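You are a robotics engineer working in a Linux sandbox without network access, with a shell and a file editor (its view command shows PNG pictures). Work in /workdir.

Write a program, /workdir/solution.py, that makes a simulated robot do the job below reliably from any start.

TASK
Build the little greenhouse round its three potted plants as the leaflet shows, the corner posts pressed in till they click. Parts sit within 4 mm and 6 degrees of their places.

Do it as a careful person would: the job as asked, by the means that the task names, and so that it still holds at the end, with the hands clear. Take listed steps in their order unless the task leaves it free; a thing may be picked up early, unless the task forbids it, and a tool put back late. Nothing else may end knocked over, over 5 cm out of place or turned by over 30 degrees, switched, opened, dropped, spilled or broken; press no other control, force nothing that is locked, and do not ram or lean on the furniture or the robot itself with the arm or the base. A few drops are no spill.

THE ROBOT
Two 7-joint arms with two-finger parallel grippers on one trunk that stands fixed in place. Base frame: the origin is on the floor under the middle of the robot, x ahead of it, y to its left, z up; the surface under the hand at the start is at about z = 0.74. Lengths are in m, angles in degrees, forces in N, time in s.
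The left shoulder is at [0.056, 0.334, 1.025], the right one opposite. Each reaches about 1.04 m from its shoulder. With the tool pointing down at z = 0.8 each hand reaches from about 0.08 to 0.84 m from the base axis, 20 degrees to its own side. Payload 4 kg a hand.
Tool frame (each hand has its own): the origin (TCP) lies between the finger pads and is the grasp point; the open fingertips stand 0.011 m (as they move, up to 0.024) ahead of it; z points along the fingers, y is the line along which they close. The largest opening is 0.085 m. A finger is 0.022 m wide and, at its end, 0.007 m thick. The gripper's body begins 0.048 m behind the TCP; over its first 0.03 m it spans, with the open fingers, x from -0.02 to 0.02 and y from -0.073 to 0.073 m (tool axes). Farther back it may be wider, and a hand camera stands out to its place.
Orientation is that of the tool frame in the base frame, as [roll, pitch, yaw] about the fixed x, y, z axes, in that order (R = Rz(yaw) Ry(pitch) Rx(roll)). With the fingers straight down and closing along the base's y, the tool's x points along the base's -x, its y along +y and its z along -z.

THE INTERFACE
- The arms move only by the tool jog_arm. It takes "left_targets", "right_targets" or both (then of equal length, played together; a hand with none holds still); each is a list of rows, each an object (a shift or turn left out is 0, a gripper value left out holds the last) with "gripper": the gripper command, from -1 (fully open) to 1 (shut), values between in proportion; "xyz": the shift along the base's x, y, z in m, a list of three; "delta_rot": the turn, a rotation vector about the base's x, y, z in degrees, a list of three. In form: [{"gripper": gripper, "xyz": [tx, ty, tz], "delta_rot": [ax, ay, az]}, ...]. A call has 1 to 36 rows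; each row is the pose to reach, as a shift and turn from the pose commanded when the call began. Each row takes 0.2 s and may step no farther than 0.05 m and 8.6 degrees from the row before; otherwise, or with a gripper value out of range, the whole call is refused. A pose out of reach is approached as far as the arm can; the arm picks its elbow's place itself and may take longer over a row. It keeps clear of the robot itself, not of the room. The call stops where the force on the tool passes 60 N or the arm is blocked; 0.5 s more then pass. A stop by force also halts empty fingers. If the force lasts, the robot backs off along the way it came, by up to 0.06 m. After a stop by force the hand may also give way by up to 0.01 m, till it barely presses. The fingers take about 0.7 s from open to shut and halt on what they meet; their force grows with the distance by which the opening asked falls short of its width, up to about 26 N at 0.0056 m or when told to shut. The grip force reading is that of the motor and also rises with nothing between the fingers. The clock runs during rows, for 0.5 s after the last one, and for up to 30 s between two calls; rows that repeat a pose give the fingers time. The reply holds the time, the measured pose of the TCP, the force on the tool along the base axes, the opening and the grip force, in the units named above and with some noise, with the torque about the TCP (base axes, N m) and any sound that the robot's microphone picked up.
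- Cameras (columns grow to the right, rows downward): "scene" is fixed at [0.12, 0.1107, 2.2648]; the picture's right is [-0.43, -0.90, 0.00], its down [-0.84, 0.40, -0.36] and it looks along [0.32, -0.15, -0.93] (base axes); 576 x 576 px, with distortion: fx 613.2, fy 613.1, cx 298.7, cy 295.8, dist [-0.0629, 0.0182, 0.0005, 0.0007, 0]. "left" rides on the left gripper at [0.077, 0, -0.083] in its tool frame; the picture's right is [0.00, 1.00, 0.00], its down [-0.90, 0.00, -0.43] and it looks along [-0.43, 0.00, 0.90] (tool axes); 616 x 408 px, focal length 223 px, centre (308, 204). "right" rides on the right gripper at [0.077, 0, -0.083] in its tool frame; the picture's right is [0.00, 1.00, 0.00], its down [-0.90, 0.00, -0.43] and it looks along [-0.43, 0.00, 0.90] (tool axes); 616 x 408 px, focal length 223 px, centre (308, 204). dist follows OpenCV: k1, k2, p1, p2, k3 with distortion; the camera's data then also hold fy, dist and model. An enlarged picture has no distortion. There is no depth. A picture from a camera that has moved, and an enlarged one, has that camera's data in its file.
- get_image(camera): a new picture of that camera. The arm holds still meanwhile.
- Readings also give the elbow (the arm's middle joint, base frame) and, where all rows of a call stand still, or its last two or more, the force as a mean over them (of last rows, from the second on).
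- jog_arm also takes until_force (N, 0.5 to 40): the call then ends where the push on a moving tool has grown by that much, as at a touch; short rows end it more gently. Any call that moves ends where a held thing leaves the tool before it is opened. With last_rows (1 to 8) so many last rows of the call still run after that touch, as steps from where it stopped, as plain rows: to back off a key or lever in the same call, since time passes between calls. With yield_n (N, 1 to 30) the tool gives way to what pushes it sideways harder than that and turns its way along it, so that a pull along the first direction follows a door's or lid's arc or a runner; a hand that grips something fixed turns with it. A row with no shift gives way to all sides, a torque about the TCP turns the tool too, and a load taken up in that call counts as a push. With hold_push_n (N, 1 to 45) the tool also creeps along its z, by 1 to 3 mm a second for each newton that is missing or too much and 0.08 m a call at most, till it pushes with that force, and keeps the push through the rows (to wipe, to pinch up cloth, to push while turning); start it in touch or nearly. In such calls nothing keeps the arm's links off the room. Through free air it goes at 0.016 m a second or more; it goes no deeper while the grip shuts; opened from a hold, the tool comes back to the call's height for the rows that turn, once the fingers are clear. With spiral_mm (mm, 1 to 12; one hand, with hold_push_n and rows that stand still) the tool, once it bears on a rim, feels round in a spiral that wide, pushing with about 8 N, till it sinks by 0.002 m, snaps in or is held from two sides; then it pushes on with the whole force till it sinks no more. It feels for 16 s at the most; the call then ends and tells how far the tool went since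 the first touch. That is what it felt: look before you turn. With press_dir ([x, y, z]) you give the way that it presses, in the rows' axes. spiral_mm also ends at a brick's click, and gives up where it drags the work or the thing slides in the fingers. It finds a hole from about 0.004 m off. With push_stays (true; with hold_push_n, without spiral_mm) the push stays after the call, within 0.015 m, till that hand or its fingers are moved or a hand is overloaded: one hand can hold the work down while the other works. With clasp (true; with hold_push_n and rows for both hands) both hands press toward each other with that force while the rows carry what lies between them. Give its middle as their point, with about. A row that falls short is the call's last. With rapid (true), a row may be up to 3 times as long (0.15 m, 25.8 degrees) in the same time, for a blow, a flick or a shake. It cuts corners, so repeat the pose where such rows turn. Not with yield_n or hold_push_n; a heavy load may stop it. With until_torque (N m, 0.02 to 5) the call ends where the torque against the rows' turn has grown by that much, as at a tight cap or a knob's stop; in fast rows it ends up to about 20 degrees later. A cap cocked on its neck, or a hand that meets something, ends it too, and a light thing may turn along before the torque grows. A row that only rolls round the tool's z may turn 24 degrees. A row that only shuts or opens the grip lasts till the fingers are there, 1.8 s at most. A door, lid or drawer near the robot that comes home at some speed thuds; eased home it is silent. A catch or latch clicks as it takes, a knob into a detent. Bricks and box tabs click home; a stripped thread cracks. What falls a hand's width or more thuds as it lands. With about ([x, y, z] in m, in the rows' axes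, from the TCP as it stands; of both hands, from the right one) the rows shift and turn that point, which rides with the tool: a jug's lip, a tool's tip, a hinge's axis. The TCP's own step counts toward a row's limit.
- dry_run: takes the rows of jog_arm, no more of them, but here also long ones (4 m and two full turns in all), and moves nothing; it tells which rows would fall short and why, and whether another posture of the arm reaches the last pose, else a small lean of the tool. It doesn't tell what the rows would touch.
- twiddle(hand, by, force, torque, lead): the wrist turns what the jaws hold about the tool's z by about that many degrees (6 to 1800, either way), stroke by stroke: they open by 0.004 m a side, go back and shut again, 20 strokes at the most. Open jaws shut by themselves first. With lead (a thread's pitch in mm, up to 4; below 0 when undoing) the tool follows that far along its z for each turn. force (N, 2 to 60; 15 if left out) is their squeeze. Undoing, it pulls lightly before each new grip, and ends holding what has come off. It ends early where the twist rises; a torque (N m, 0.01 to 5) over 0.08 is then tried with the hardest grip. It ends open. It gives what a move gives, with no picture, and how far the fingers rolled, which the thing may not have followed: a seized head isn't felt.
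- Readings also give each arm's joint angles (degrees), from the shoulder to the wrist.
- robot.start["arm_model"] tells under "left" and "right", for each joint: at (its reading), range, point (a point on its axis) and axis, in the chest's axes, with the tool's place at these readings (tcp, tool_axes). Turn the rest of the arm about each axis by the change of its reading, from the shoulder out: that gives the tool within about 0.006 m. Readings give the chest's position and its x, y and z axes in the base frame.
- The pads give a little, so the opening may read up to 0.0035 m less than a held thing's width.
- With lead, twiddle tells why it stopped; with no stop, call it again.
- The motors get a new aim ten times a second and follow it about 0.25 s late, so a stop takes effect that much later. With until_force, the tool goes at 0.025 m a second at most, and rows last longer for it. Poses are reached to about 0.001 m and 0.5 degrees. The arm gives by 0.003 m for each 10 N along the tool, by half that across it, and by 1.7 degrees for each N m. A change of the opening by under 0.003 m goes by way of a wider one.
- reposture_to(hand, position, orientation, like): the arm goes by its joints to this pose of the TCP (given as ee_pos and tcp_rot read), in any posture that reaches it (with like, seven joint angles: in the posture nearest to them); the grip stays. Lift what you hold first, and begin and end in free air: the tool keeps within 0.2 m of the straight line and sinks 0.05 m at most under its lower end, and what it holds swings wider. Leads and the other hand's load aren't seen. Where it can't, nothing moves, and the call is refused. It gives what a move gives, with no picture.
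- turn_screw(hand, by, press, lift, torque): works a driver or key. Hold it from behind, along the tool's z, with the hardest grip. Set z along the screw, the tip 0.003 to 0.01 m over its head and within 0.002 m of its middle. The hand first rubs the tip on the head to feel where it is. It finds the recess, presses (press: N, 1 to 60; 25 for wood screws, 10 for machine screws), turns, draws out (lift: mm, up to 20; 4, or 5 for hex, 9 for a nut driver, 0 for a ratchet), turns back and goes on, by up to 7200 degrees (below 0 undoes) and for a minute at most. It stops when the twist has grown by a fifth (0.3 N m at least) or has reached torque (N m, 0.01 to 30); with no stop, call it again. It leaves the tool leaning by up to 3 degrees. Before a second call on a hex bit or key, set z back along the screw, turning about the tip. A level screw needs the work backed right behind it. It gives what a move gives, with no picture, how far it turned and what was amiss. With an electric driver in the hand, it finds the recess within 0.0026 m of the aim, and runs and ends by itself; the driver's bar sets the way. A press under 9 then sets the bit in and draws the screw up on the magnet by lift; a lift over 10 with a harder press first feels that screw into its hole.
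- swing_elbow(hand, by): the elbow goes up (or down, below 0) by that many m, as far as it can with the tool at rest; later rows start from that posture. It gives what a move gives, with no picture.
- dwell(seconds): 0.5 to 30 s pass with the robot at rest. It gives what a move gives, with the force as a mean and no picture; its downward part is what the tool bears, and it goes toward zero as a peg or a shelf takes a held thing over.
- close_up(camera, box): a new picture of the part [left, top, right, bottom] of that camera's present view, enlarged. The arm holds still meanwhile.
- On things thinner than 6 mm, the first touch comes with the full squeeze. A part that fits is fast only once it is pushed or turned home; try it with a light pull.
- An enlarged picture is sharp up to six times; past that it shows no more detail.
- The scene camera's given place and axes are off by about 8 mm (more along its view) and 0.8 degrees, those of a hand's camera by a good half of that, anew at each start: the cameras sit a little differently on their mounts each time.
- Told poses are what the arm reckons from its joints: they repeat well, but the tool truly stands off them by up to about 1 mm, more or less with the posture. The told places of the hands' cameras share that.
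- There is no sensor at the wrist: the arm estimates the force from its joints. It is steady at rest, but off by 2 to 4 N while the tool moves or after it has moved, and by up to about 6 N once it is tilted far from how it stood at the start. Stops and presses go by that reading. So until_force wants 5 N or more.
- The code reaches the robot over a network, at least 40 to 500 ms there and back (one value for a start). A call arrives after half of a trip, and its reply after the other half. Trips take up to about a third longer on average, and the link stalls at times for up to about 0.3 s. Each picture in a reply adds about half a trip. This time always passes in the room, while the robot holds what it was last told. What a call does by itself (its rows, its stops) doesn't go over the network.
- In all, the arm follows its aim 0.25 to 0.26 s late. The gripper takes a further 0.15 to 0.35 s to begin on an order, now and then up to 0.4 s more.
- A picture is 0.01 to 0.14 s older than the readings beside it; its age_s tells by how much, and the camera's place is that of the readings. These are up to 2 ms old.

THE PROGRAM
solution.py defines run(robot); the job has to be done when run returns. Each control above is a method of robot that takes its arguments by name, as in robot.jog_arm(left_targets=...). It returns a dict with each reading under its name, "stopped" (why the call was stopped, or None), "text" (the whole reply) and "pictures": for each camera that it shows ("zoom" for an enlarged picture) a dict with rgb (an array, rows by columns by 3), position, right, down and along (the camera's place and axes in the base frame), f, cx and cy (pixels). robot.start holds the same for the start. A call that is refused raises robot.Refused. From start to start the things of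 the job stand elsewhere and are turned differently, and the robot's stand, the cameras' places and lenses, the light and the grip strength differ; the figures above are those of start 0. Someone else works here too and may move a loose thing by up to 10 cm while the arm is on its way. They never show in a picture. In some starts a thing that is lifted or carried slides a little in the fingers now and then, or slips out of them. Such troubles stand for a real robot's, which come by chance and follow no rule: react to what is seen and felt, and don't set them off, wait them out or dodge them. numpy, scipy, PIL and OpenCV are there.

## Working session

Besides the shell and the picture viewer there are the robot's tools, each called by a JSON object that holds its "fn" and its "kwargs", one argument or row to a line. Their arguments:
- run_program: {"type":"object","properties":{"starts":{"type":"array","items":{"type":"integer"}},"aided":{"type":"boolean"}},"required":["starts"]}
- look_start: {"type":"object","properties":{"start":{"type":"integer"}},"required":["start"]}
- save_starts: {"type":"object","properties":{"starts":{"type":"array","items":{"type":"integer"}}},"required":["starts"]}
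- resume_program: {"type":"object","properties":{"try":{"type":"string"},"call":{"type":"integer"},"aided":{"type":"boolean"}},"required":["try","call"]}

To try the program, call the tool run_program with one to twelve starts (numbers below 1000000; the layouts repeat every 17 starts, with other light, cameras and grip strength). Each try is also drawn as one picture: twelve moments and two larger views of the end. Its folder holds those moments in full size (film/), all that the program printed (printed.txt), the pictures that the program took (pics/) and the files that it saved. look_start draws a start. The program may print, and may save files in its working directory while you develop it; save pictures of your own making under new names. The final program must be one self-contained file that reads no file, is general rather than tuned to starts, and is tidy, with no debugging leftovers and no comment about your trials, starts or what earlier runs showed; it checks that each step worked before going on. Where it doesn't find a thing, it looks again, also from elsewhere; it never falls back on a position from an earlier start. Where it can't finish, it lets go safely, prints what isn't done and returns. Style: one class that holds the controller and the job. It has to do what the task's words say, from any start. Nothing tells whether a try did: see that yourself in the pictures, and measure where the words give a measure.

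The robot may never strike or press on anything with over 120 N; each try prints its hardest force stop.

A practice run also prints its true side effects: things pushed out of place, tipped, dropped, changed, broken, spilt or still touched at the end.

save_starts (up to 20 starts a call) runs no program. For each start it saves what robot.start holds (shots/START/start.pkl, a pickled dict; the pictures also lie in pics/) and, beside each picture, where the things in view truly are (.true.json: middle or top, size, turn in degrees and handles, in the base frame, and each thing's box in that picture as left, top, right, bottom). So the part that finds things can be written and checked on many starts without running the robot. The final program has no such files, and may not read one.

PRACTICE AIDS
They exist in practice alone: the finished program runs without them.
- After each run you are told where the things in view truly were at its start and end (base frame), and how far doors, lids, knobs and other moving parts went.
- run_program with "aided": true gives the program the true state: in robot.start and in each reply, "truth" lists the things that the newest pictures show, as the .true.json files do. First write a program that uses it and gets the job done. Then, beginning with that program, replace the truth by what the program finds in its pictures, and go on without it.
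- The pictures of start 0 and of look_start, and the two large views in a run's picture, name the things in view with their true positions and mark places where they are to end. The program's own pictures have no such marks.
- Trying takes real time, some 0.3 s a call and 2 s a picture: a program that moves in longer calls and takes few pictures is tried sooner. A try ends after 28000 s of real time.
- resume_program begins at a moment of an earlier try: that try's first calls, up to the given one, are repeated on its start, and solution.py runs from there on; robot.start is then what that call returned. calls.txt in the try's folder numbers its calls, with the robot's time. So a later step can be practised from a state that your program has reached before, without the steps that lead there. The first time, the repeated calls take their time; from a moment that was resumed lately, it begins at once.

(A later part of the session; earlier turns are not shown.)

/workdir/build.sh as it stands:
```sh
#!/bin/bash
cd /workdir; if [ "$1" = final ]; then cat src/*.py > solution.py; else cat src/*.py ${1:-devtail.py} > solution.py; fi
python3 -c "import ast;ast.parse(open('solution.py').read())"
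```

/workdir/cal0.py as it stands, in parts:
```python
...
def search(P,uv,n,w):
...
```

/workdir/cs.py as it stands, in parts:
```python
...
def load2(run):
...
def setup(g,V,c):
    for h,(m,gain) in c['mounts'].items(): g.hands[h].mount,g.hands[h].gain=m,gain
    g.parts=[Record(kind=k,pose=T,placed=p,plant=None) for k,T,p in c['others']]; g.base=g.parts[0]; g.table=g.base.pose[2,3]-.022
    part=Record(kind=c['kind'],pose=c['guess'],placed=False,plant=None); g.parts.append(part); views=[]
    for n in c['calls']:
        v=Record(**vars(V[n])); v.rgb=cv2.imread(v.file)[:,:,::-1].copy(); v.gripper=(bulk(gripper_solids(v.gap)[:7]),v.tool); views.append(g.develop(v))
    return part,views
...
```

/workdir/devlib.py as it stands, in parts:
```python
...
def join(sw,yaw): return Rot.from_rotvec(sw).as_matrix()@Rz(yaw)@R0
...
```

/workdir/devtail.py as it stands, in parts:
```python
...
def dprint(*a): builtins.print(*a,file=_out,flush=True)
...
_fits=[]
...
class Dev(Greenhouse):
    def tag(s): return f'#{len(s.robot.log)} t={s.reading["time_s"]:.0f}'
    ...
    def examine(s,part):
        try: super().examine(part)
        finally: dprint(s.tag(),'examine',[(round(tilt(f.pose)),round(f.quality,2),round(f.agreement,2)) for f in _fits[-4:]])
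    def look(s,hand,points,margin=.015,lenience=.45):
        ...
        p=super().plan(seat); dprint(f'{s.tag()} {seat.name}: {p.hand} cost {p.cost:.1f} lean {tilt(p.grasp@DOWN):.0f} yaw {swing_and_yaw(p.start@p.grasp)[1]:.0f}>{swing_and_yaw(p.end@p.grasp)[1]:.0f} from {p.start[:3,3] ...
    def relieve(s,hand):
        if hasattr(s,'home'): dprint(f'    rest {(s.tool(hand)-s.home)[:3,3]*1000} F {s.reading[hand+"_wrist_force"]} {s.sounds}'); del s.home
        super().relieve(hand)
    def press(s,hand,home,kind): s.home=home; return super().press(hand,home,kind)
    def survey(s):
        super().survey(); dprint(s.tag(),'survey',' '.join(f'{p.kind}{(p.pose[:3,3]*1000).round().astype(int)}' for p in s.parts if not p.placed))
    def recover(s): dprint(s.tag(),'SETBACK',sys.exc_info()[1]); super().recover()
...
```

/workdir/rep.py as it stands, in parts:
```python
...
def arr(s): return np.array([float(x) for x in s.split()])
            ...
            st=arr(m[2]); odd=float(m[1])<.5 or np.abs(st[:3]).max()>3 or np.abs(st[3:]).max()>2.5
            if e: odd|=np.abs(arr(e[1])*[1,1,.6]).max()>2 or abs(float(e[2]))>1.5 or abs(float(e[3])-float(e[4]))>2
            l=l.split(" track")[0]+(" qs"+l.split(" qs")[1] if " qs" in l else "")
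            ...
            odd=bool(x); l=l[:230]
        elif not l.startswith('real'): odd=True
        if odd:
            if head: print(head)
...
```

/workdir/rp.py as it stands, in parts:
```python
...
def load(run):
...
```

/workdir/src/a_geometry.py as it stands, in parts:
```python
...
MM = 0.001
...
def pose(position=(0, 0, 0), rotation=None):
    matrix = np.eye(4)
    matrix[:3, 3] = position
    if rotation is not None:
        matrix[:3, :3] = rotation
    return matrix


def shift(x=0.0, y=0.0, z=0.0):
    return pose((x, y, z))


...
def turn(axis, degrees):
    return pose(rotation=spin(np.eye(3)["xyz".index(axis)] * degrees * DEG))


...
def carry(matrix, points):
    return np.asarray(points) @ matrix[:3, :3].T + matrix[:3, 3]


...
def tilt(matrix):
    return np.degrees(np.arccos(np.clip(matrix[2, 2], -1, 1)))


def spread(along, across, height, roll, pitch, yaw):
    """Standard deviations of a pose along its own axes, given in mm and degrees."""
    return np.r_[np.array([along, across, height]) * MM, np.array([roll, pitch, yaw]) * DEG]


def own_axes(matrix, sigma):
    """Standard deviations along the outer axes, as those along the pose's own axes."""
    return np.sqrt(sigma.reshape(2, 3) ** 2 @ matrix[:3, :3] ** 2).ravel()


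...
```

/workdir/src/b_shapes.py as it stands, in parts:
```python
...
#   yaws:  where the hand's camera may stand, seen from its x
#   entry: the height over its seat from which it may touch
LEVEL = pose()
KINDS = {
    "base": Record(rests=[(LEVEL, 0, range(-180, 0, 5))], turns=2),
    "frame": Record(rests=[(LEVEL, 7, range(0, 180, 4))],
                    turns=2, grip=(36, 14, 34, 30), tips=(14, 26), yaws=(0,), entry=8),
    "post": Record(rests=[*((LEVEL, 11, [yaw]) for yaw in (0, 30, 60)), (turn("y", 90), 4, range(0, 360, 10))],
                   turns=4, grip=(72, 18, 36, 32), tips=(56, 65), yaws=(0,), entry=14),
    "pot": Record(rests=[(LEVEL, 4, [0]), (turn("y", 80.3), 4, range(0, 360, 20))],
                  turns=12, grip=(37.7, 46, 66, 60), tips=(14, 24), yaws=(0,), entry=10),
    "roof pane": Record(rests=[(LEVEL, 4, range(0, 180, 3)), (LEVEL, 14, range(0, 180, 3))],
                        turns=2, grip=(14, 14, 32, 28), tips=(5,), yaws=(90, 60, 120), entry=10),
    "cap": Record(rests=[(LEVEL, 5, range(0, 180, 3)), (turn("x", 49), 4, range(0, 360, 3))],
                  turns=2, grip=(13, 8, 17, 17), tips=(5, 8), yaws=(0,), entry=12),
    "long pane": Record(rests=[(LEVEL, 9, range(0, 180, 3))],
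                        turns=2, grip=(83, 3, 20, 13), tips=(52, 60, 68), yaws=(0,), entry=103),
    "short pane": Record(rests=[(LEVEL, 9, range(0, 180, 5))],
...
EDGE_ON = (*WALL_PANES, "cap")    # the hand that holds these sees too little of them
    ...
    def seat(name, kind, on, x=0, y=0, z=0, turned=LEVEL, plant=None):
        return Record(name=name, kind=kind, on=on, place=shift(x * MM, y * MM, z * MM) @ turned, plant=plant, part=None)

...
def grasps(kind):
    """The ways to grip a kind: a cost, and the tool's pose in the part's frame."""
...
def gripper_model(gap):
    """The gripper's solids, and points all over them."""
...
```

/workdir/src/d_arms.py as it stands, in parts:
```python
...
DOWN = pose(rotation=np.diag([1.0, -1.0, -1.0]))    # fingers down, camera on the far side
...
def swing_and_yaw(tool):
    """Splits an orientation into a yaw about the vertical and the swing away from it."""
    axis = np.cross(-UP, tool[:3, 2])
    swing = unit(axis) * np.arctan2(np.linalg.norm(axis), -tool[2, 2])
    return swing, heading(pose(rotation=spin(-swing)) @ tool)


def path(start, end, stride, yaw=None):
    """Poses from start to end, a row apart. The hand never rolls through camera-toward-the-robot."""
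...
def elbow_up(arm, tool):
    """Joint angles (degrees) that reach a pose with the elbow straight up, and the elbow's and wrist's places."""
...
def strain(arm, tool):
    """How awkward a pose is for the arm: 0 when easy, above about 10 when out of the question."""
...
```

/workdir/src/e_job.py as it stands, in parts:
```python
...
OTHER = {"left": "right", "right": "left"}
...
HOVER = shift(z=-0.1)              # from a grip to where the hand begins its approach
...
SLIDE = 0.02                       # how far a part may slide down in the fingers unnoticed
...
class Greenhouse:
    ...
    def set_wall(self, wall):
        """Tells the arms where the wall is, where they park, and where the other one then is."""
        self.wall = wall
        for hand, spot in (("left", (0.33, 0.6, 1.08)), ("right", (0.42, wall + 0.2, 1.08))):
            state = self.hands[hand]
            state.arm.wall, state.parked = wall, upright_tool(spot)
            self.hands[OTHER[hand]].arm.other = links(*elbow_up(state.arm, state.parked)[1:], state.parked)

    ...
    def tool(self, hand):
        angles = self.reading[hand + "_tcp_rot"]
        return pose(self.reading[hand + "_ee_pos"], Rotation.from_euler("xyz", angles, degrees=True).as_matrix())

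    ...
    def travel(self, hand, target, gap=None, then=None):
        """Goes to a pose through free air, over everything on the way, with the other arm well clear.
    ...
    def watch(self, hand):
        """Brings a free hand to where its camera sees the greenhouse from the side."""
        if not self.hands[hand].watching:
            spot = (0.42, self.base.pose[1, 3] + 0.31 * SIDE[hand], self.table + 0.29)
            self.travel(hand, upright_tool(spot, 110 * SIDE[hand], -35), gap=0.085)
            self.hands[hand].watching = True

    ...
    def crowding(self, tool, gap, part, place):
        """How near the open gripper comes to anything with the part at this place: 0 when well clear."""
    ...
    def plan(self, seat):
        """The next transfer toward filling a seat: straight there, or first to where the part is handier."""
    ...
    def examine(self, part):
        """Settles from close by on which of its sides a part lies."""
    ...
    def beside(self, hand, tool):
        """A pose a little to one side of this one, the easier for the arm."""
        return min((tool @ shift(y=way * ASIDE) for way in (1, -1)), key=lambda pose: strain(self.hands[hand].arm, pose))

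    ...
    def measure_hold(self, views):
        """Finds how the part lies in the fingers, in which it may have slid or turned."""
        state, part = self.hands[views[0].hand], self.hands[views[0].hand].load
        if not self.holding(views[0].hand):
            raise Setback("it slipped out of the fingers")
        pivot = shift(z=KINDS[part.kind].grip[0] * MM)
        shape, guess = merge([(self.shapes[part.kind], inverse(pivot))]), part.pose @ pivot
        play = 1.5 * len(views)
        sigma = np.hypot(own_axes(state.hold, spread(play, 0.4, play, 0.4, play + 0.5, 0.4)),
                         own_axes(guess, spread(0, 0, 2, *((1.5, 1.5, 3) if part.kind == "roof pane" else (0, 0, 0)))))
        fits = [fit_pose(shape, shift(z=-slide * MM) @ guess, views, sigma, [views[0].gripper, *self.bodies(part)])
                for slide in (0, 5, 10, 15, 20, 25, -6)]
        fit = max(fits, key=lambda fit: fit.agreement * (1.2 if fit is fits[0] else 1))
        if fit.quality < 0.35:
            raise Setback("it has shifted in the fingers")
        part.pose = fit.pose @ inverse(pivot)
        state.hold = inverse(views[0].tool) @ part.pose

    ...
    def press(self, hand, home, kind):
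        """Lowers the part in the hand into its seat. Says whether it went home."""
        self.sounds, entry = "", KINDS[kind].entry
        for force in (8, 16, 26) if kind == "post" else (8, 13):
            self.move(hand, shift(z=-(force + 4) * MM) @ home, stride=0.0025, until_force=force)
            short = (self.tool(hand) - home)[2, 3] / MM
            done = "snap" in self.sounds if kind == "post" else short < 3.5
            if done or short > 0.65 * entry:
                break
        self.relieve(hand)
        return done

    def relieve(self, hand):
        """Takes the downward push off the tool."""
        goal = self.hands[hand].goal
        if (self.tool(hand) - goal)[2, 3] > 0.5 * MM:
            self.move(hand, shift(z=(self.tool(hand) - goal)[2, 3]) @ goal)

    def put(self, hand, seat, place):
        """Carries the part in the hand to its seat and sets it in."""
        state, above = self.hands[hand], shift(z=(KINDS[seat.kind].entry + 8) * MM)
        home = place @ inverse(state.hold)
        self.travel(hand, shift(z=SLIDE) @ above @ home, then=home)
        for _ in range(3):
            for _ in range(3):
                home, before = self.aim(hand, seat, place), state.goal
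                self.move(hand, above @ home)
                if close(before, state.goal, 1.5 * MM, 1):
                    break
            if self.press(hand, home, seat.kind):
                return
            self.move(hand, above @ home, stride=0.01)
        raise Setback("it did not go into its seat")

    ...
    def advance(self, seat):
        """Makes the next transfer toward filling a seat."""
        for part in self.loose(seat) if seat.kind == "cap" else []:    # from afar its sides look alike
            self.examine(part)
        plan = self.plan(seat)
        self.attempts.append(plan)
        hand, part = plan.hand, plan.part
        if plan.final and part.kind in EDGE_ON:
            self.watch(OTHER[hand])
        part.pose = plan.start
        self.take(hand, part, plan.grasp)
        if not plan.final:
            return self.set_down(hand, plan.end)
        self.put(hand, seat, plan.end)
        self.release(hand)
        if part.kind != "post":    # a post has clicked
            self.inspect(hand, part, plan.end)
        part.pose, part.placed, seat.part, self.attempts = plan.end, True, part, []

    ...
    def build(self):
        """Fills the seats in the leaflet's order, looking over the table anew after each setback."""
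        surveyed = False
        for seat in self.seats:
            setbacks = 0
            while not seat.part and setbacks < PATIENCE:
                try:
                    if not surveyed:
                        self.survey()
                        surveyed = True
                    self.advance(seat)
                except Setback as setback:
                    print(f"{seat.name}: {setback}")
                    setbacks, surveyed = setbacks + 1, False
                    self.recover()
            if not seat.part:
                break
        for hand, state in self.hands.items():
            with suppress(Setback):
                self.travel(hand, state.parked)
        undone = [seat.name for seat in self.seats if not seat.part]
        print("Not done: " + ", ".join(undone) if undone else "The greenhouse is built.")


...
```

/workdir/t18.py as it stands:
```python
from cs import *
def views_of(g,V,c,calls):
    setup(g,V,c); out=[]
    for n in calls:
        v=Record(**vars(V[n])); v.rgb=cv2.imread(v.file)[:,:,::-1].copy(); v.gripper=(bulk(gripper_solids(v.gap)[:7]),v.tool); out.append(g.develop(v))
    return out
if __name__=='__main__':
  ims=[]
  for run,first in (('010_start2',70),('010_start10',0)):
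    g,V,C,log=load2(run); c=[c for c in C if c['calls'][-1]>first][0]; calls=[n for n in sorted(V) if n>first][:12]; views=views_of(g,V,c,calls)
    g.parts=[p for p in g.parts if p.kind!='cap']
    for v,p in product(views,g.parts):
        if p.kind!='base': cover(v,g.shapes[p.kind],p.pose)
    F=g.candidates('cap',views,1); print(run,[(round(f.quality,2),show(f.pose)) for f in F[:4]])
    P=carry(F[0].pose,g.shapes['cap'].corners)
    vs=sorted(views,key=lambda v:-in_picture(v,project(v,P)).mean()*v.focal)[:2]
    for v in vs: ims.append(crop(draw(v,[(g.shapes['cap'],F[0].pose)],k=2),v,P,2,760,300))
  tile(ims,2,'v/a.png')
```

```bash
cd /workdir && python3 - <<'E'
import re
s=open('src/e_job.py').read()
s=s.replace('''        play = 1.5 * len(views)
        sigma = np.hypot(own_axes(state.hold, spread(play, 0.4, play, 0.4, play + 0.5, 0.4)),
                         own_axes(guess, spread(0, 0, 2, *((1.5, 1.5, 3) if part.kind == "roof pane" else (0, 0, 0)))))
''','''        play, swing = KINDS[part.kind].play
        sigma = np.hypot(own_axes(state.hold, spread(play, 0.4, play, 0.4, swing, 0.4)),
                         own_axes(guess, spread(0, 0, 2.5, *((1.5, 1.5, 3) if part.kind == "roof pane" else (0, 0, 0)))))
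''')
s=s.replace('''                break
        self.relieve(hand)
        return done
''','''                break
        return done
''')
s=s.replace('''            if self.press(hand, home, seat.kind):
                return
''','''            if self.press(hand, home, seat.kind):
                return self.relieve(hand)
            place = shift(*(self.tool(hand) - home)[:2, 3]) @ place    # a chamfer pushes it toward its seat
''')
s=s.replace('''        self.travel(hand, shift(z=SLIDE) @ above @ home, then=home)
        for _ in range(3):
''','''        self.travel(hand, shift(z=SLIDE) @ above @ home, then=home)
        if seat.kind in EDGE_ON:
            self.watch(OTHER[hand])
        for _ in range(3):
''')
s=s.replace('''        if plan.final and part.kind in EDGE_ON:
            self.watch(OTHER[hand])
        part.pose = plan.start''','''        part.pose = plan.start''')
open('src/e_job.py','w').write(s)
s=open('src/b_shapes.py').read()
s=s.replace('''#   entry: the height over its seat from which it may touch
''','''#   play:  by how much it may have shifted and swung between the fingers, apart from sliding down
#   entry: the height over its seat from which it may touch
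''')
s=s.replace("yaws=(0,), entry=8)","yaws=(0,), play=(1.5, 2), entry=8)").replace("yaws=(0,), entry=14)","yaws=(0,), play=(1.5, 2), entry=14)").replace("yaws=(0,), entry=10)","yaws=(0,), play=(1.5, 2), entry=10)").replace("120), entry=10)","120), play=(1.5, 2), entry=10)").replace("yaws=(0,), entry=12)","yaws=(0,), play=(3, 3.5), entry=12)").replace("yaws=(0,), entry=103)","yaws=(0,), play=(0.7, 3.5), entry=103)")
open('src/b_shapes.py','w').write(s)
s=open('devtail.py').read()
s=s.replace('''    def relieve(s,hand):
        if hasattr(s,'home'): dprint(f'    rest {(s.tool(hand)-s.home)[:3,3]*1000} F {s.reading[hand+"_wrist_force"]} {s.sounds}'); del s.home
        super().relieve(hand)
    def press(s,hand,home,kind): s.home=home; return super().press(hand,home,kind)
''','''    def press(s,hand,home,kind):
        r=super().press(hand,home,kind); dprint(f'    rest {(s.tool(hand)-home)[:3,3]*1000} F {s.reading[hand+"_wrist_force"]} {s.sounds} {"" if r else "FAILED"}'); return r
''')
s=s.replace("finally: dprint(s.tag(),'examine',[(round(tilt(f.pose)),round(f.quality,2),round(f.agreement,2)) for f in _fits[-4:]])","finally: dprint(s.tag(),'survey examine',[(round(tilt(f.pose)),round(f.quality*100),round(f.agreement*100)) for f in _fits[-4:]],(part.pose[:3]*1000).round().tolist())")
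open('devtail.py','w').write(s)
s=open('rep.py').read()
s=s.replace("""odd=np.abs(arr(re.search(r'\\[(.*?)\\]',l)[1])).max()>2""","""odd=np.abs(arr(re.search(r'\\[(.*?)\\]',l)[1])*[1,1,.66]).max()>2 or 'FAILED' in l""")
s=s.replace("odd=True\n        if odd","odd=True\n        if odd").replace("[1,1,.6]).max()>2","[1,1,.45]).max()>2.4")
open('rep.py','w').write(s)
E
./build.sh; cat rp.py | head -30; grep -n "close_up\|zoom" runs/012_start44/calls.txt | sed -n '1,2p'; python3 - <<'E'
import sys; sys.path.insert(0,'/workdir')
from cs import *
g,V,C,log=load2('012_start44'); print([n for n in V if 430<n<445])
E
cat pic.py
```

```text
# replay helpers (dev only)
import glob,pickle,time,json,sys,re
exec(''.join(open(f).read() for f in sorted(glob.glob('/workdir/src/*.py'))))
np.set_printoptions(precision=3,suppress=True,linewidth=200)
KIND={'potted ruby houseleek':'pot','potted white ghost plant':'pot','potted golden sedum':'pot','long wall pane':'long pane','short wall pane':'short pane','roof frame':'frame','roof pane':'roof pane','ridge cap':'cap','corner post':'post','slate base':'base'}
def load(run):
    d=f'/workdir/runs/{run}'; start,log=pickle.load(open(d+'/log.pkl','rb'))[:2]
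    g=Greenhouse(Record(start=start)); files=sorted(glob.glob(d+'/pics/*_zoom.png')); views=[]; truth=[]
    for i,(n,k,r) in enumerate(log):
        if not isinstance(r,dict): continue
        truth+=[r.get('truth') or []]
        if n=='close_up':
            f=files.pop(0); h=k['camera']
            if h=='scene': continue
            P=r['pictures']['zoom']; tool=g.tool(h)
            views.append(Record(hand=h,tool=tool,gap=g.gap(h),focal=P['f'],centre=np.array([P['cx'],P['cy']]),rgb=cv2.imread(f)[:,:,::-1].copy(),call=i+1,file=f,lenience=0,truth=r.get('truth'),gripper=(bulk(gripper_solids(g.gap(h))[:7]),tool)))
        elif 'left_ee_pos' in r: g.reading=r
    return g,[g.develop(v) for v in views],log
def things(start,log):
    """first sighting of every thing"""
    out=[]
    for T in [start.get('truth') or []]+[r.get('truth') or [] for n,k,r in log if isinstance(r,dict)]:
        if isinstance(T,dict): T=[t for x in T.values() for t in x]
        for t in T:
            if t['name'] in KIND and not any(o['name']==t['name'] and np.linalg.norm(np.subtract(o['centre'],t['centre']))<.01 for o in out): out.append(t)
    return out
def draw(v,items,blockers=(),k=2):
    im=cv2.resize(np.clip(v.image,0,255).astype('u1')[:,:,::-1].copy(),None,fx=k,fy=k)
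    for sh,T in items:
        m=match_edges(sh,T,v,blockers,2)
4:4 7.4 s close_up
8:8 14.5 s close_up
[432, 437, 440, 444]
import sys,glob,pickle,subprocess
run=sys.argv[1]; start,log=pickle.load(open(f'runs/{run}/log.pkl','rb'))
calls=[i+1 for i,(n,k,r) in enumerate(log) if n=='close_up']; F=dict(zip(calls,sorted(glob.glob(f'runs/{run}/pics/*_zoom.png'),key=lambda f:int(f.split('/')[-1].split('_')[0]))))
subprocess.run(['python3','mont.py','v/a.png','3' if len(sys.argv)>6 else '2']+[F[int(c)] for c in sys.argv[2:]])
```

```bash
cd /workdir && python3 pic.py 012_start44 437 440 && cat > t26.py <<'E'
from cs import *
g,V,C,log=load2('012_start44'); c=C[-1]; part,_=setup(g,V,c); part.placed=True
from t18 import views_of
views=views_of(g,V,c,[437,440]); g.parts[-1].placed=True
for v in views: v.lenience=.45
cap=[p for p in g.parts if p.kind=='cap'][0]; g.set_wall(-.52)
it=iter(views); g.view_from=lambda *a:None; g.look_at=lambda *a:next(it); g.examine(cap); print(cap.pose)
pickle.dump([(p.kind,p.pose,p.placed) for p in g.parts],open('v/cap44.pkl','wb'))
for hand in g.hands:
  for cost,grasp in grasps('cap'):
    row=[]
    for k in range(2):
        tw=turn('z',180*k); tool=cap.pose@tw@grasp; arm=g.hands[hand].arm
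        row.append(f"str {max(strain(arm,t) for t in (tool,tool@HOVER,shift(z=.13)@tool)):7.1f} crowd {g.crowding(tool,.017,cap,cap.pose@tw):7.1f} tilt {tilt(tool@DOWN):.0f} yaw {swing_and_yaw(tool)[1]:.0f}")
    print(hand,f'{cost:.1f} lean {np.degrees(np.arctan2(grasp[0,2],-grasp[2,2])):.0f}',' | '.join(row))
E
python3 t26.py | awk 'NR<=17 || (NR>30 && NR<=43)'; sed -n '/def crowding/,/def transfer/p' src/e_job.py
```

```text
[[ 0.219  0.64  -0.737  0.424]
 [-0.976  0.14  -0.168  0.253]
 [-0.004  0.756  0.655  0.748]
 [ 0.     0.     0.     1.   ]]
left 5.0 lean -80 str    28.2 crowd  4816.0 tilt 84 yaw -35 | str     0.0 crowd  4717.9 tilt 83 yaw 61
left 5.0 lean -45 str     0.0 crowd   722.9 tilt 63 yaw -56 | str    67.1 crowd   675.5 tilt 62 yaw 81
left 5.0 lean -30 str     0.0 crowd   145.1 tilt 56 yaw -63 | str   197.0 crowd   139.3 tilt 55 yaw 89
left 2.2 lean -15 str     9.1 crowd    66.4 tilt 51 yaw -71 | str   201.8 crowd    63.6 tilt 51 yaw 96
left 0.6 lean 0 str    79.6 crowd    40.2 tilt 49 yaw -77 | str    79.6 crowd    40.8 tilt 49 yaw 103
left 0.0 lean 12 str   199.9 crowd    55.1 tilt 50 yaw -83 | str    15.7 crowd    57.5 tilt 50 yaw 108
left 0.1 lean 22 str   287.9 crowd    91.1 tilt 53 yaw -88 | str     1.0 crowd    95.1 tilt 53 yaw 113
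left 0.6 lean 30 str   188.6 crowd   139.3 tilt 55 yaw -91 | str     0.0 crowd   145.1 tilt 56 yaw 117
left 1.2 lean 37 str   121.1 crowd   219.2 tilt 58 yaw -95 | str     0.2 crowd   231.9 tilt 59 yaw 120
left 2.2 lean 45 str    67.1 crowd   392.0 tilt 62 yaw -99 | str     0.7 crowd   410.9 tilt 63 yaw 124
left 4.0 lean 55 str    30.8 crowd   720.5 tilt 68 yaw -104 | str     1.6 crowd   748.8 tilt 68 yaw 129
left 5.0 lean 70 str     2.3 crowd  1509.2 tilt 77 yaw -113 | str     7.1 crowd  1553.0 tilt 77 yaw 138
left 5.0 lean 90 str     0.0 crowd  3068.3 tilt 90 yaw -126 | str   122.4 crowd  3135.4 tilt 90 yaw 152
right 5.0 lean -80 str     1.9 crowd  4816.0 tilt 84 yaw -35 | str  1834.6 crowd  4717.9 tilt 83 yaw 61
right 5.0 lean -45 str    15.1 crowd   722.9 tilt 63 yaw -56 | str   312.8 crowd   675.5 tilt 62 yaw 81
right 5.0 lean -30 str    13.3 crowd   145.1 tilt 56 yaw -63 | str    18.9 crowd   139.3 tilt 55 yaw 89
right 2.2 lean -15 str     2.5 crowd    66.4 tilt 51 yaw -71 | str     0.0 crowd    63.6 tilt 51 yaw 96
right 0.6 lean 0 str     5.3 crowd    40.2 tilt 49 yaw -77 | str     0.0 crowd    40.8 tilt 49 yaw 103
right 0.0 lean 12 str    12.6 crowd    55.1 tilt 50 yaw -83 | str     1.3 crowd    57.5 tilt 50 yaw 108
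right 0.1 lean 22 str    19.5 crowd    91.1 tilt 53 yaw -88 | str     6.9 crowd    95.1 tilt 53 yaw 113
right 0.6 lean 30 str    38.3 crowd   139.3 tilt 55 yaw -91 | str    13.3 crowd   145.1 tilt 56 yaw 117
right 1.2 lean 37 str   133.1 crowd   219.2 tilt 58 yaw -95 | str    19.3 crowd   231.9 tilt 59 yaw 120
right 2.2 lean 45 str   329.6 crowd   392.0 tilt 62 yaw -99 | str    15.1 crowd   410.9 tilt 63 yaw 124
right 4.0 lean 55 str   683.6 crowd   720.5 tilt 68 yaw -104 | str     9.4 crowd   748.8 tilt 68 yaw 129
right 5.0 lean 70 str  1356.0 crowd  1509.2 tilt 77 yaw -113 | str     3.9 crowd  1553.0 tilt 77 yaw 138
right 5.0 lean 90 str  2339.1 crowd  3068.3 tilt 90 yaw -126 | str     3.7 crowd  3135.4 tilt 90 yaw 152
    def crowding(self, tool, gap, part, place):
        """How near the open gripper comes to anything with the part at this place: 0 when well clear."""
        model, lacks = gripper_model(gap), []
        points = carry(tool, model.skin)
        fingers = model.skin[:, 2] > -0.02
        floor = carry(place, self.shapes[part.kind].corners)[:, 2].min()
        lacks += [floor + 2 * MM - points[fingers, 2].min(), self.table + 0.025 - points[~fingers, 2].min(),
                  self.wall + 0.015 - points[:, 1].min(),
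                  0.2 * ((points @ (1, 0, -0.3)).max() + 0.3 * self.table - self.base.pose[0, 3] - 0.17)]    # the leaflet
        for other in self.parts:
            shape, there, margin = self.shapes[other.kind], *((place, 1.5 * MM) if other is part else (other.pose, 6 * MM))
            outline = np.vstack([shape.points, shape.corners])
            for back in (0, 0.04):
                between = inverse(there) @ tool @ shift(z=-back)
                lacks.append(margin - min(clearance(shape.body, shape.corners, carry(between, model.skin)),
                                          clearance(model.body, model.skin, carry(inverse(between), outline))))
        return (max(0, *lacks) / (1.2 * MM)) ** 2

    def easiest(self, hand, grasp, gap, part, place, limit):
        """Of the turns that leave a part the same, the one in which it is handled best there; with its cost."""
        count, arm, best = KINDS[part.kind].turns, self.hands[hand].arm, (limit, None)
        options = []
        for twin in (turn("z", 360 * k / count) for k in range(count)):
            tool = place @ twin @ grasp
            cost = max(strain(arm, there) for there in (tool, tool @ HOVER, shift(z=0.13) @ tool))
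            lean, yaw = tilt(tool @ DOWN), swing_and_yaw(tool)[1]
            options.append((cost + (lean / 45) ** 2 + (lean / 55) ** 6 + (yaw / 150) ** 2, twin))
        for cost, twin in sorted(options, key=lambda option: option[0]):
            if cost < best[0]:
                cost += self.crowding(place @ twin @ grasp, gap * MM, part, place @ twin)
                best = min(best, (cost, twin), key=lambda option: option[0])
        return best

    def transfer(self, part, start, end, limit):
```

View /workdir/v/a.png

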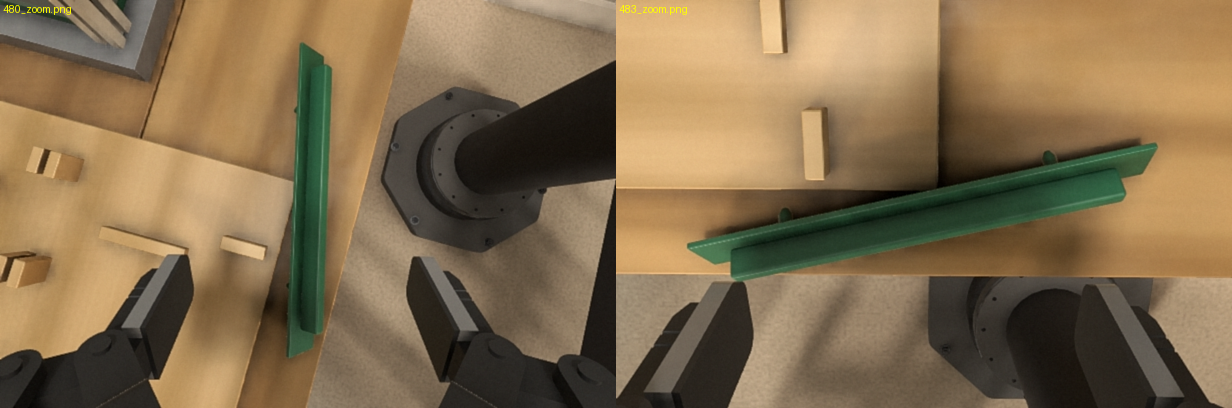

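```bash
cd /workdir && python3 - <<'E'
s=open('src/e_job.py').read()
s=s.replace('''        lacks += [floor + 2 * MM - points[fingers, 2].min(), self.table + 0.025 - points[~fingers, 2].min(),
                  self.wall + 0.015 - points[:, 1].min(),
''','''        lacks += [floor + 2 * MM - points[fingers, 2].min(), self.wall + 0.015 - points[:, 1].min(),
                  0.4 * (self.table + 0.025 - points[~fingers, 2].min()),    # the boards and their pegs
''')
open('src/e_job.py','w').write(s)
E
cat >> t26.py <<'E'
seat=g.seats[-1]; cap.placed=False; p=g.plan(seat); print('PLAN',p.hand,p.cost,p.final,tilt(p.grasp@DOWN),swing_and_yaw(p.start@p.grasp),swing_and_yaw(p.end@p.grasp))
t=p.start@p.grasp; S=gripper_model(.017).skin; P=carry(t,S); print('PLAN',P[S[:,2]>-.02,2].min()-g.table,P[S[:,2]<=-.02,2].min()-g.table, elbow_up(g.hands[p.hand].arm,t))
E
python3 t26.py | grep -A1 "PLAN\|right 0.6 lean 0"; python3 t9.py 2>&1 | cut -c1-330
```

```text
right 0.6 lean 0 str     5.3 crowd     6.4 tilt 49 yaw -77 | str     0.0 crowd     6.5 tilt 49 yaw 103
right 0.0 lean 12 str    12.6 crowd     8.8 tilt 50 yaw -83 | str     1.3 crowd     9.2 tilt 50 yaw 108
--
PLAN left 16.896480709018718 True 21.999999999999996 (array([ 0.603, -0.695,  0.   ]), np.float64(112.69663670251693)) (array([-0.384,  0.002,  0.   ]), np.float64(-90.23266763680328))
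PLAN 0.0010960369523645985 0.015258134813044943 (array([ 57.989,  54.662,   0.   , 133.088,  87.054,  51.923,  98.482]), array([0.237, 0.042, 1.268]), array([0.215, 0.078, 0.957]))
0 [ 0.675 -0.015] 4s far wall pane L8(45) y-90>-90 t45>45;
1 [ 0.625 -0.015] 4s potted white ghost plant R7(45) y86>90 t35>45; near roof pane R11(30) y-153>27 t30>15;
2 [ 0.575 -0.015] 4s 
3 [0.625 0.085] 3s 
4 [ 0.625 -0.015] 4s 
5 [0.575 0.085] 3s near roof pane R11(30) y-143>27 t30>15;
6 [0.625 0.085] 4s 
7 [ 0.625 -0.015] 4s 
8 [ 0.675 -0.015] 4s far wall pane L8(45) y-90>-90 t45>45;
9 [ 0.625 -0.015] 4s 
10 [0.625 0.085] 27s potted ruby houseleek R8(90) y-88>-43 t11>11 STAGE [0.454 0.004 0.757]; potted ruby houseleek R6(45) y-42>0 t35>45; near roof pane R2(22) y-28>-28 t22>22 STAGE [0.475 0.035 0.74 ]; ridge cap L7(12) y-72>-90 t49>12;
11 [0.575 0.085] 20s potted ruby houseleek R8(90) y-96>-51 t9>9 STAGE [0.408 0.158 0.758]; potted ruby houseleek R6(45) y-52>0 t36>45;
12 [ 0.675 -0.015] 37s potted golden sedum R8(90) y-99>-54 t10>10 STAGE [ 0.509 -0.091  0.757]; potted golden sedum R7(45) y-54>60 t35>45; far wall pane L8(45) y-90>-90 t45>45;
13 [0.575 0.035] 3s 
14 [0.625 0.135] 3s 
15 [0.675 0.085] 3s roof frame R9(30) y90>90 t30>30;
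16 [0.675 0.085] 3s roof frame R18(30) y86>90 t30>30;
```

```bash
cd /workdir && cat t15.py | head -12; python3 t15.py 012_start36 353 361 | cut -c1-200; grep -l "held thing left" runs/*/dev.txt; grep -h -B1 "held thing left" runs/*/dev.txt | cut -c1-150; python3 - <<'E'
import pickle
for run in ('012_start36',):
    st,log=pickle.load(open(f'/workdir/runs/{run}/log.pkl','rb'))
    for i in (355,356,357): 
        n,k,r=log[i]; print(i+1,[[round(x*1000) for x in t['xyz']] for t in k['left_targets']][:9])
E
```

```text
from cs import *
run=sys.argv[1]; start,log=pickle.load(open(f'runs/{run}/log.pkl','rb'))[:2]
for n in range(int(sys.argv[2]),int(sys.argv[3])+1):
    name,k,r=log[n-1]
    if name=='close_up': continue
    h='left' if 'left_targets' in k or k.get('hand')=='left' else 'right'
    T=k.get(h+'_targets',[])
    print(n,h,len(T),r['time_s'],np.round(r[h+'_ee_pos'],3),np.round(r[h+'_tcp_rot']),'gap',r[h+'_finger_gap'],'q',np.round(r[h+'_joint angles']),'elb',np.round(r[h+'_elbow'],2),(r['stopped'] or '')[:70])
353 left 1 525.2 [0.578 0.296 0.825] [179. -12.  88.] gap 0.02 q [ 40.  51.  52.  90. -33.  56. -69.] elb [0.32 0.12 1.28] 
355 left 1 526.2 [0.577 0.296 0.824] [180. -11.  87.] gap 0.02 q [ 39.  52.  52.  90. -33.  57. -68.] elb [0.32 0.13 1.28] 
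356 left 1 527.7 [0.577 0.296 0.824] [180. -11.  87.] gap 0.0029 q [ 39.  52.  52.  90. -33.  57. -69.] elb [0.32 0.13 1.28] 
357 left 6 529.5 [0.577 0.296 0.855] [180. -11.  87.] gap 0.0029 q [ 40.  49.  54.  88. -31.  60. -70.] elb [0.31 0.13 1.3 ] 
358 left 26 531.5 [0.576 0.292 0.997] [-180.  -11.   85.] gap 0.0 q [ 41.  40.  59.  76. -23.  79. -71.] elb [0.27 0.16 1.35] stopped in row 7 (left hand): the held thing left the tool; the comman
359 left 2 532.9 [0.576 0.293 0.998] [-180.  -11.   85.] gap 0.0128 q [ 41.  40.  59.  76. -23.  79. -71.] elb [0.27 0.16 1.35] 
360 left 5 534.7 [0.576 0.292 1.058] [-180.  -11.   85.] gap 0.0128 q [ 40.  37.  59.  67. -21.  88. -72.] elb [0.26 0.17 1.36] 
361 left 18 539.0 [0.431 0.103 1.05 ] [-180.  -28.   -0.] gap 0.0853 q [ 86.   4.  45. 110.  21.  48. -53.] elb [0.07 0.3  1.44] 
runs/010_start13/dev.txt
runs/012_start36/dev.txt
  take #284 n2 q 0.83 step [-0.1  0.2  0.8  0.1 -0.3  0. ] err [-0.6  0.   0.2] yaw -0.3 tilt 0.3/0 track [0. 0. 0. 0. 0. 0.]
  #288 t=495.1 jog_arm ['heard: thud', 'stopped in row 14 (left hand): the held thing left the tool; the commanded pose is now the measured one']
--
  take #354 n2 q 0.91 step [-0.1  0.5  0.1  0.3  0.1 -0.1] err [ 0.6 -0.9 -0.6] yaw 0.4 tilt 0.8/0 track [0. 0. 0. 0. 0. 0.]
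  #358 t=531.5 jog_arm ['stopped in row 7 (left hand): the held thing left the tool; the commanded pose is now the measured one']
356 [[0, 0, 0]]
357 [[0, 0, 5], [0, 0, 10], [0, 0, 15], [0, 0, 20], [0, 0, 25], [0, 0, 30]]
358 [[0, 0, 36], [0, 0, 71], [0, 0, 107], [0, 0, 143], [0, 0, 143], [-2, -13, 143], [-5, -26, 143], [-7, -39, 143], [-10, -52, 143]]
```

```bash
cd /workdir && grep -A14 "held thing left" runs/010_start13/dev.txt | cut -c1-200; python3 t15.py 010_start13 286 289 | cut -c1-150; tail -3 runs/010_start13/printed.txt; sed -i 's/key=lambda pose: strain(self.hands\[hand\].arm, pose))/key=lambda side: strain(self.hands[hand].arm, side))/; s/except Setback as setback:/except (Setback, self.robot.Refused) as setback:/' src/e_job.py; ./build.sh; cp -r src bak/src013
```

```text
  #288 t=495.1 jog_arm ['heard: thud', 'stopped in row 14 (left hand): the held thing left the tool; the commanded pose is now the measured one']
#288 t=495 SETBACK the left arm was stopped on its way
#320 t=532 survey frame[ 636 -256  749] roof pane[ 442 -236  747] roof pane[465 331 756] cap[402 107 750] long pane[629 330 749] long pane[593 281 746]
#320 t=532 far wall pane: left cost 2.3 lean 30 yaw 67>-90 from [592.6 281.4 746. ] 
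  #322 t=549.7 reposture_to []
  take #325 n1 q 0.61 step [ 0.2  1.3  0.2 -0.4  0.1 -1.1] err [ 7.1 -2.3 -2.3] yaw -1.7 tilt 0.8/13 track [0. 0. 0. 0. 0. 0.]
  take #329 n1 q 0.93 step [ 0.2 -1.3  0.   0.5  0.1  0.8] err [ 8.8 -2.7 -2.3] yaw -0.8 tilt 1.4/13 track [0. 0. 0. 0. 0. 0.]
  take #329 n2 q 0.51 step [-0.1  0.6  0.2 -0.3 -0.1  0.3] err [ 8.  -2.6 -2.1] yaw -0.5 tilt 1.1/13 track [0. 0. 0. 0. 0. 0.]
  aim #336 n1 q 0.95 step [ 0.1  0.   2.1  0.  -0.   0.3] err [-0.1  0.7  2.5] yaw 0.3 tilt 0.3/2 track [0. 0. 0. 0. 0. 0.] qs [95, 70, 70, 69, 69, 68]
    site q 0.95 [ 1.   0.9  0.2  0.   0.  -0. ] gap 3.2
  aim #339 n1 q 0.95 step [ 0.  -0.1  0.1 -0.  -0.   0. ] err [-0.1  0.9  2.6] yaw -0.2 tilt 0.2/2 track [0. 0. 0. 0. 0. 0.] qs [95, 70, 95, 69, 69, 68]
    site q 0.89 [ 1.1  1.1  0.4  0.  -0.   0. ] gap 3.2
  #341 t=581.7 jog_arm ["stopped in row 14 (left hand): the force on the tool changed by as much as was asked; the commanded pose now lies on the row's line, as far along as the tool got"]
    rest [ 0.3  0.2 95.1] F [1.6, 4.0, 3.2] 
  aim #344 n1 q 0.95 step [ 0.  -0.   0.2 -0.  -0.  -0. ] err [-0.7  0.1  3. ] yaw 0.2 tilt 0.5/2 track [0. 0. 0. 0. 0. 0.] qs [95, 70, 95, 69, 69, 79]
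286 left 1 489.7 [0.58  0.331 0.826] [180. -12.  90.] gap 0.0028 q [ 33.  49.  46.  90. -26.  54. -74.] elb [0.33 0.16 1.3 ] 
287 left 6 491.6 [0.58  0.331 0.856] [180. -12.  90.] gap 0.0028 q [ 34.  47.  47.  88. -24.  58. -74.] elb [0.32 0.16 1.31] 
288 left 27 495.1 [0.594 0.248 0.999] [-176.   -3.   39.] gap 0.0 q [ 30.  36.  35.  69. -15.  80. -37.] elb [0.28 0.21 1.36] stopped in row 14 (left 
289 left 2 496.7 [0.594 0.248 0.999] [-176.   -3.   39.] gap 0.0128 q [ 30.  36.  35.  69. -15.  80. -37.] elb [0.28 0.21 1.36] 
far wall pane: it did not go into its seat
near wall pane: it did not go into its seat
The greenhouse is built.
```

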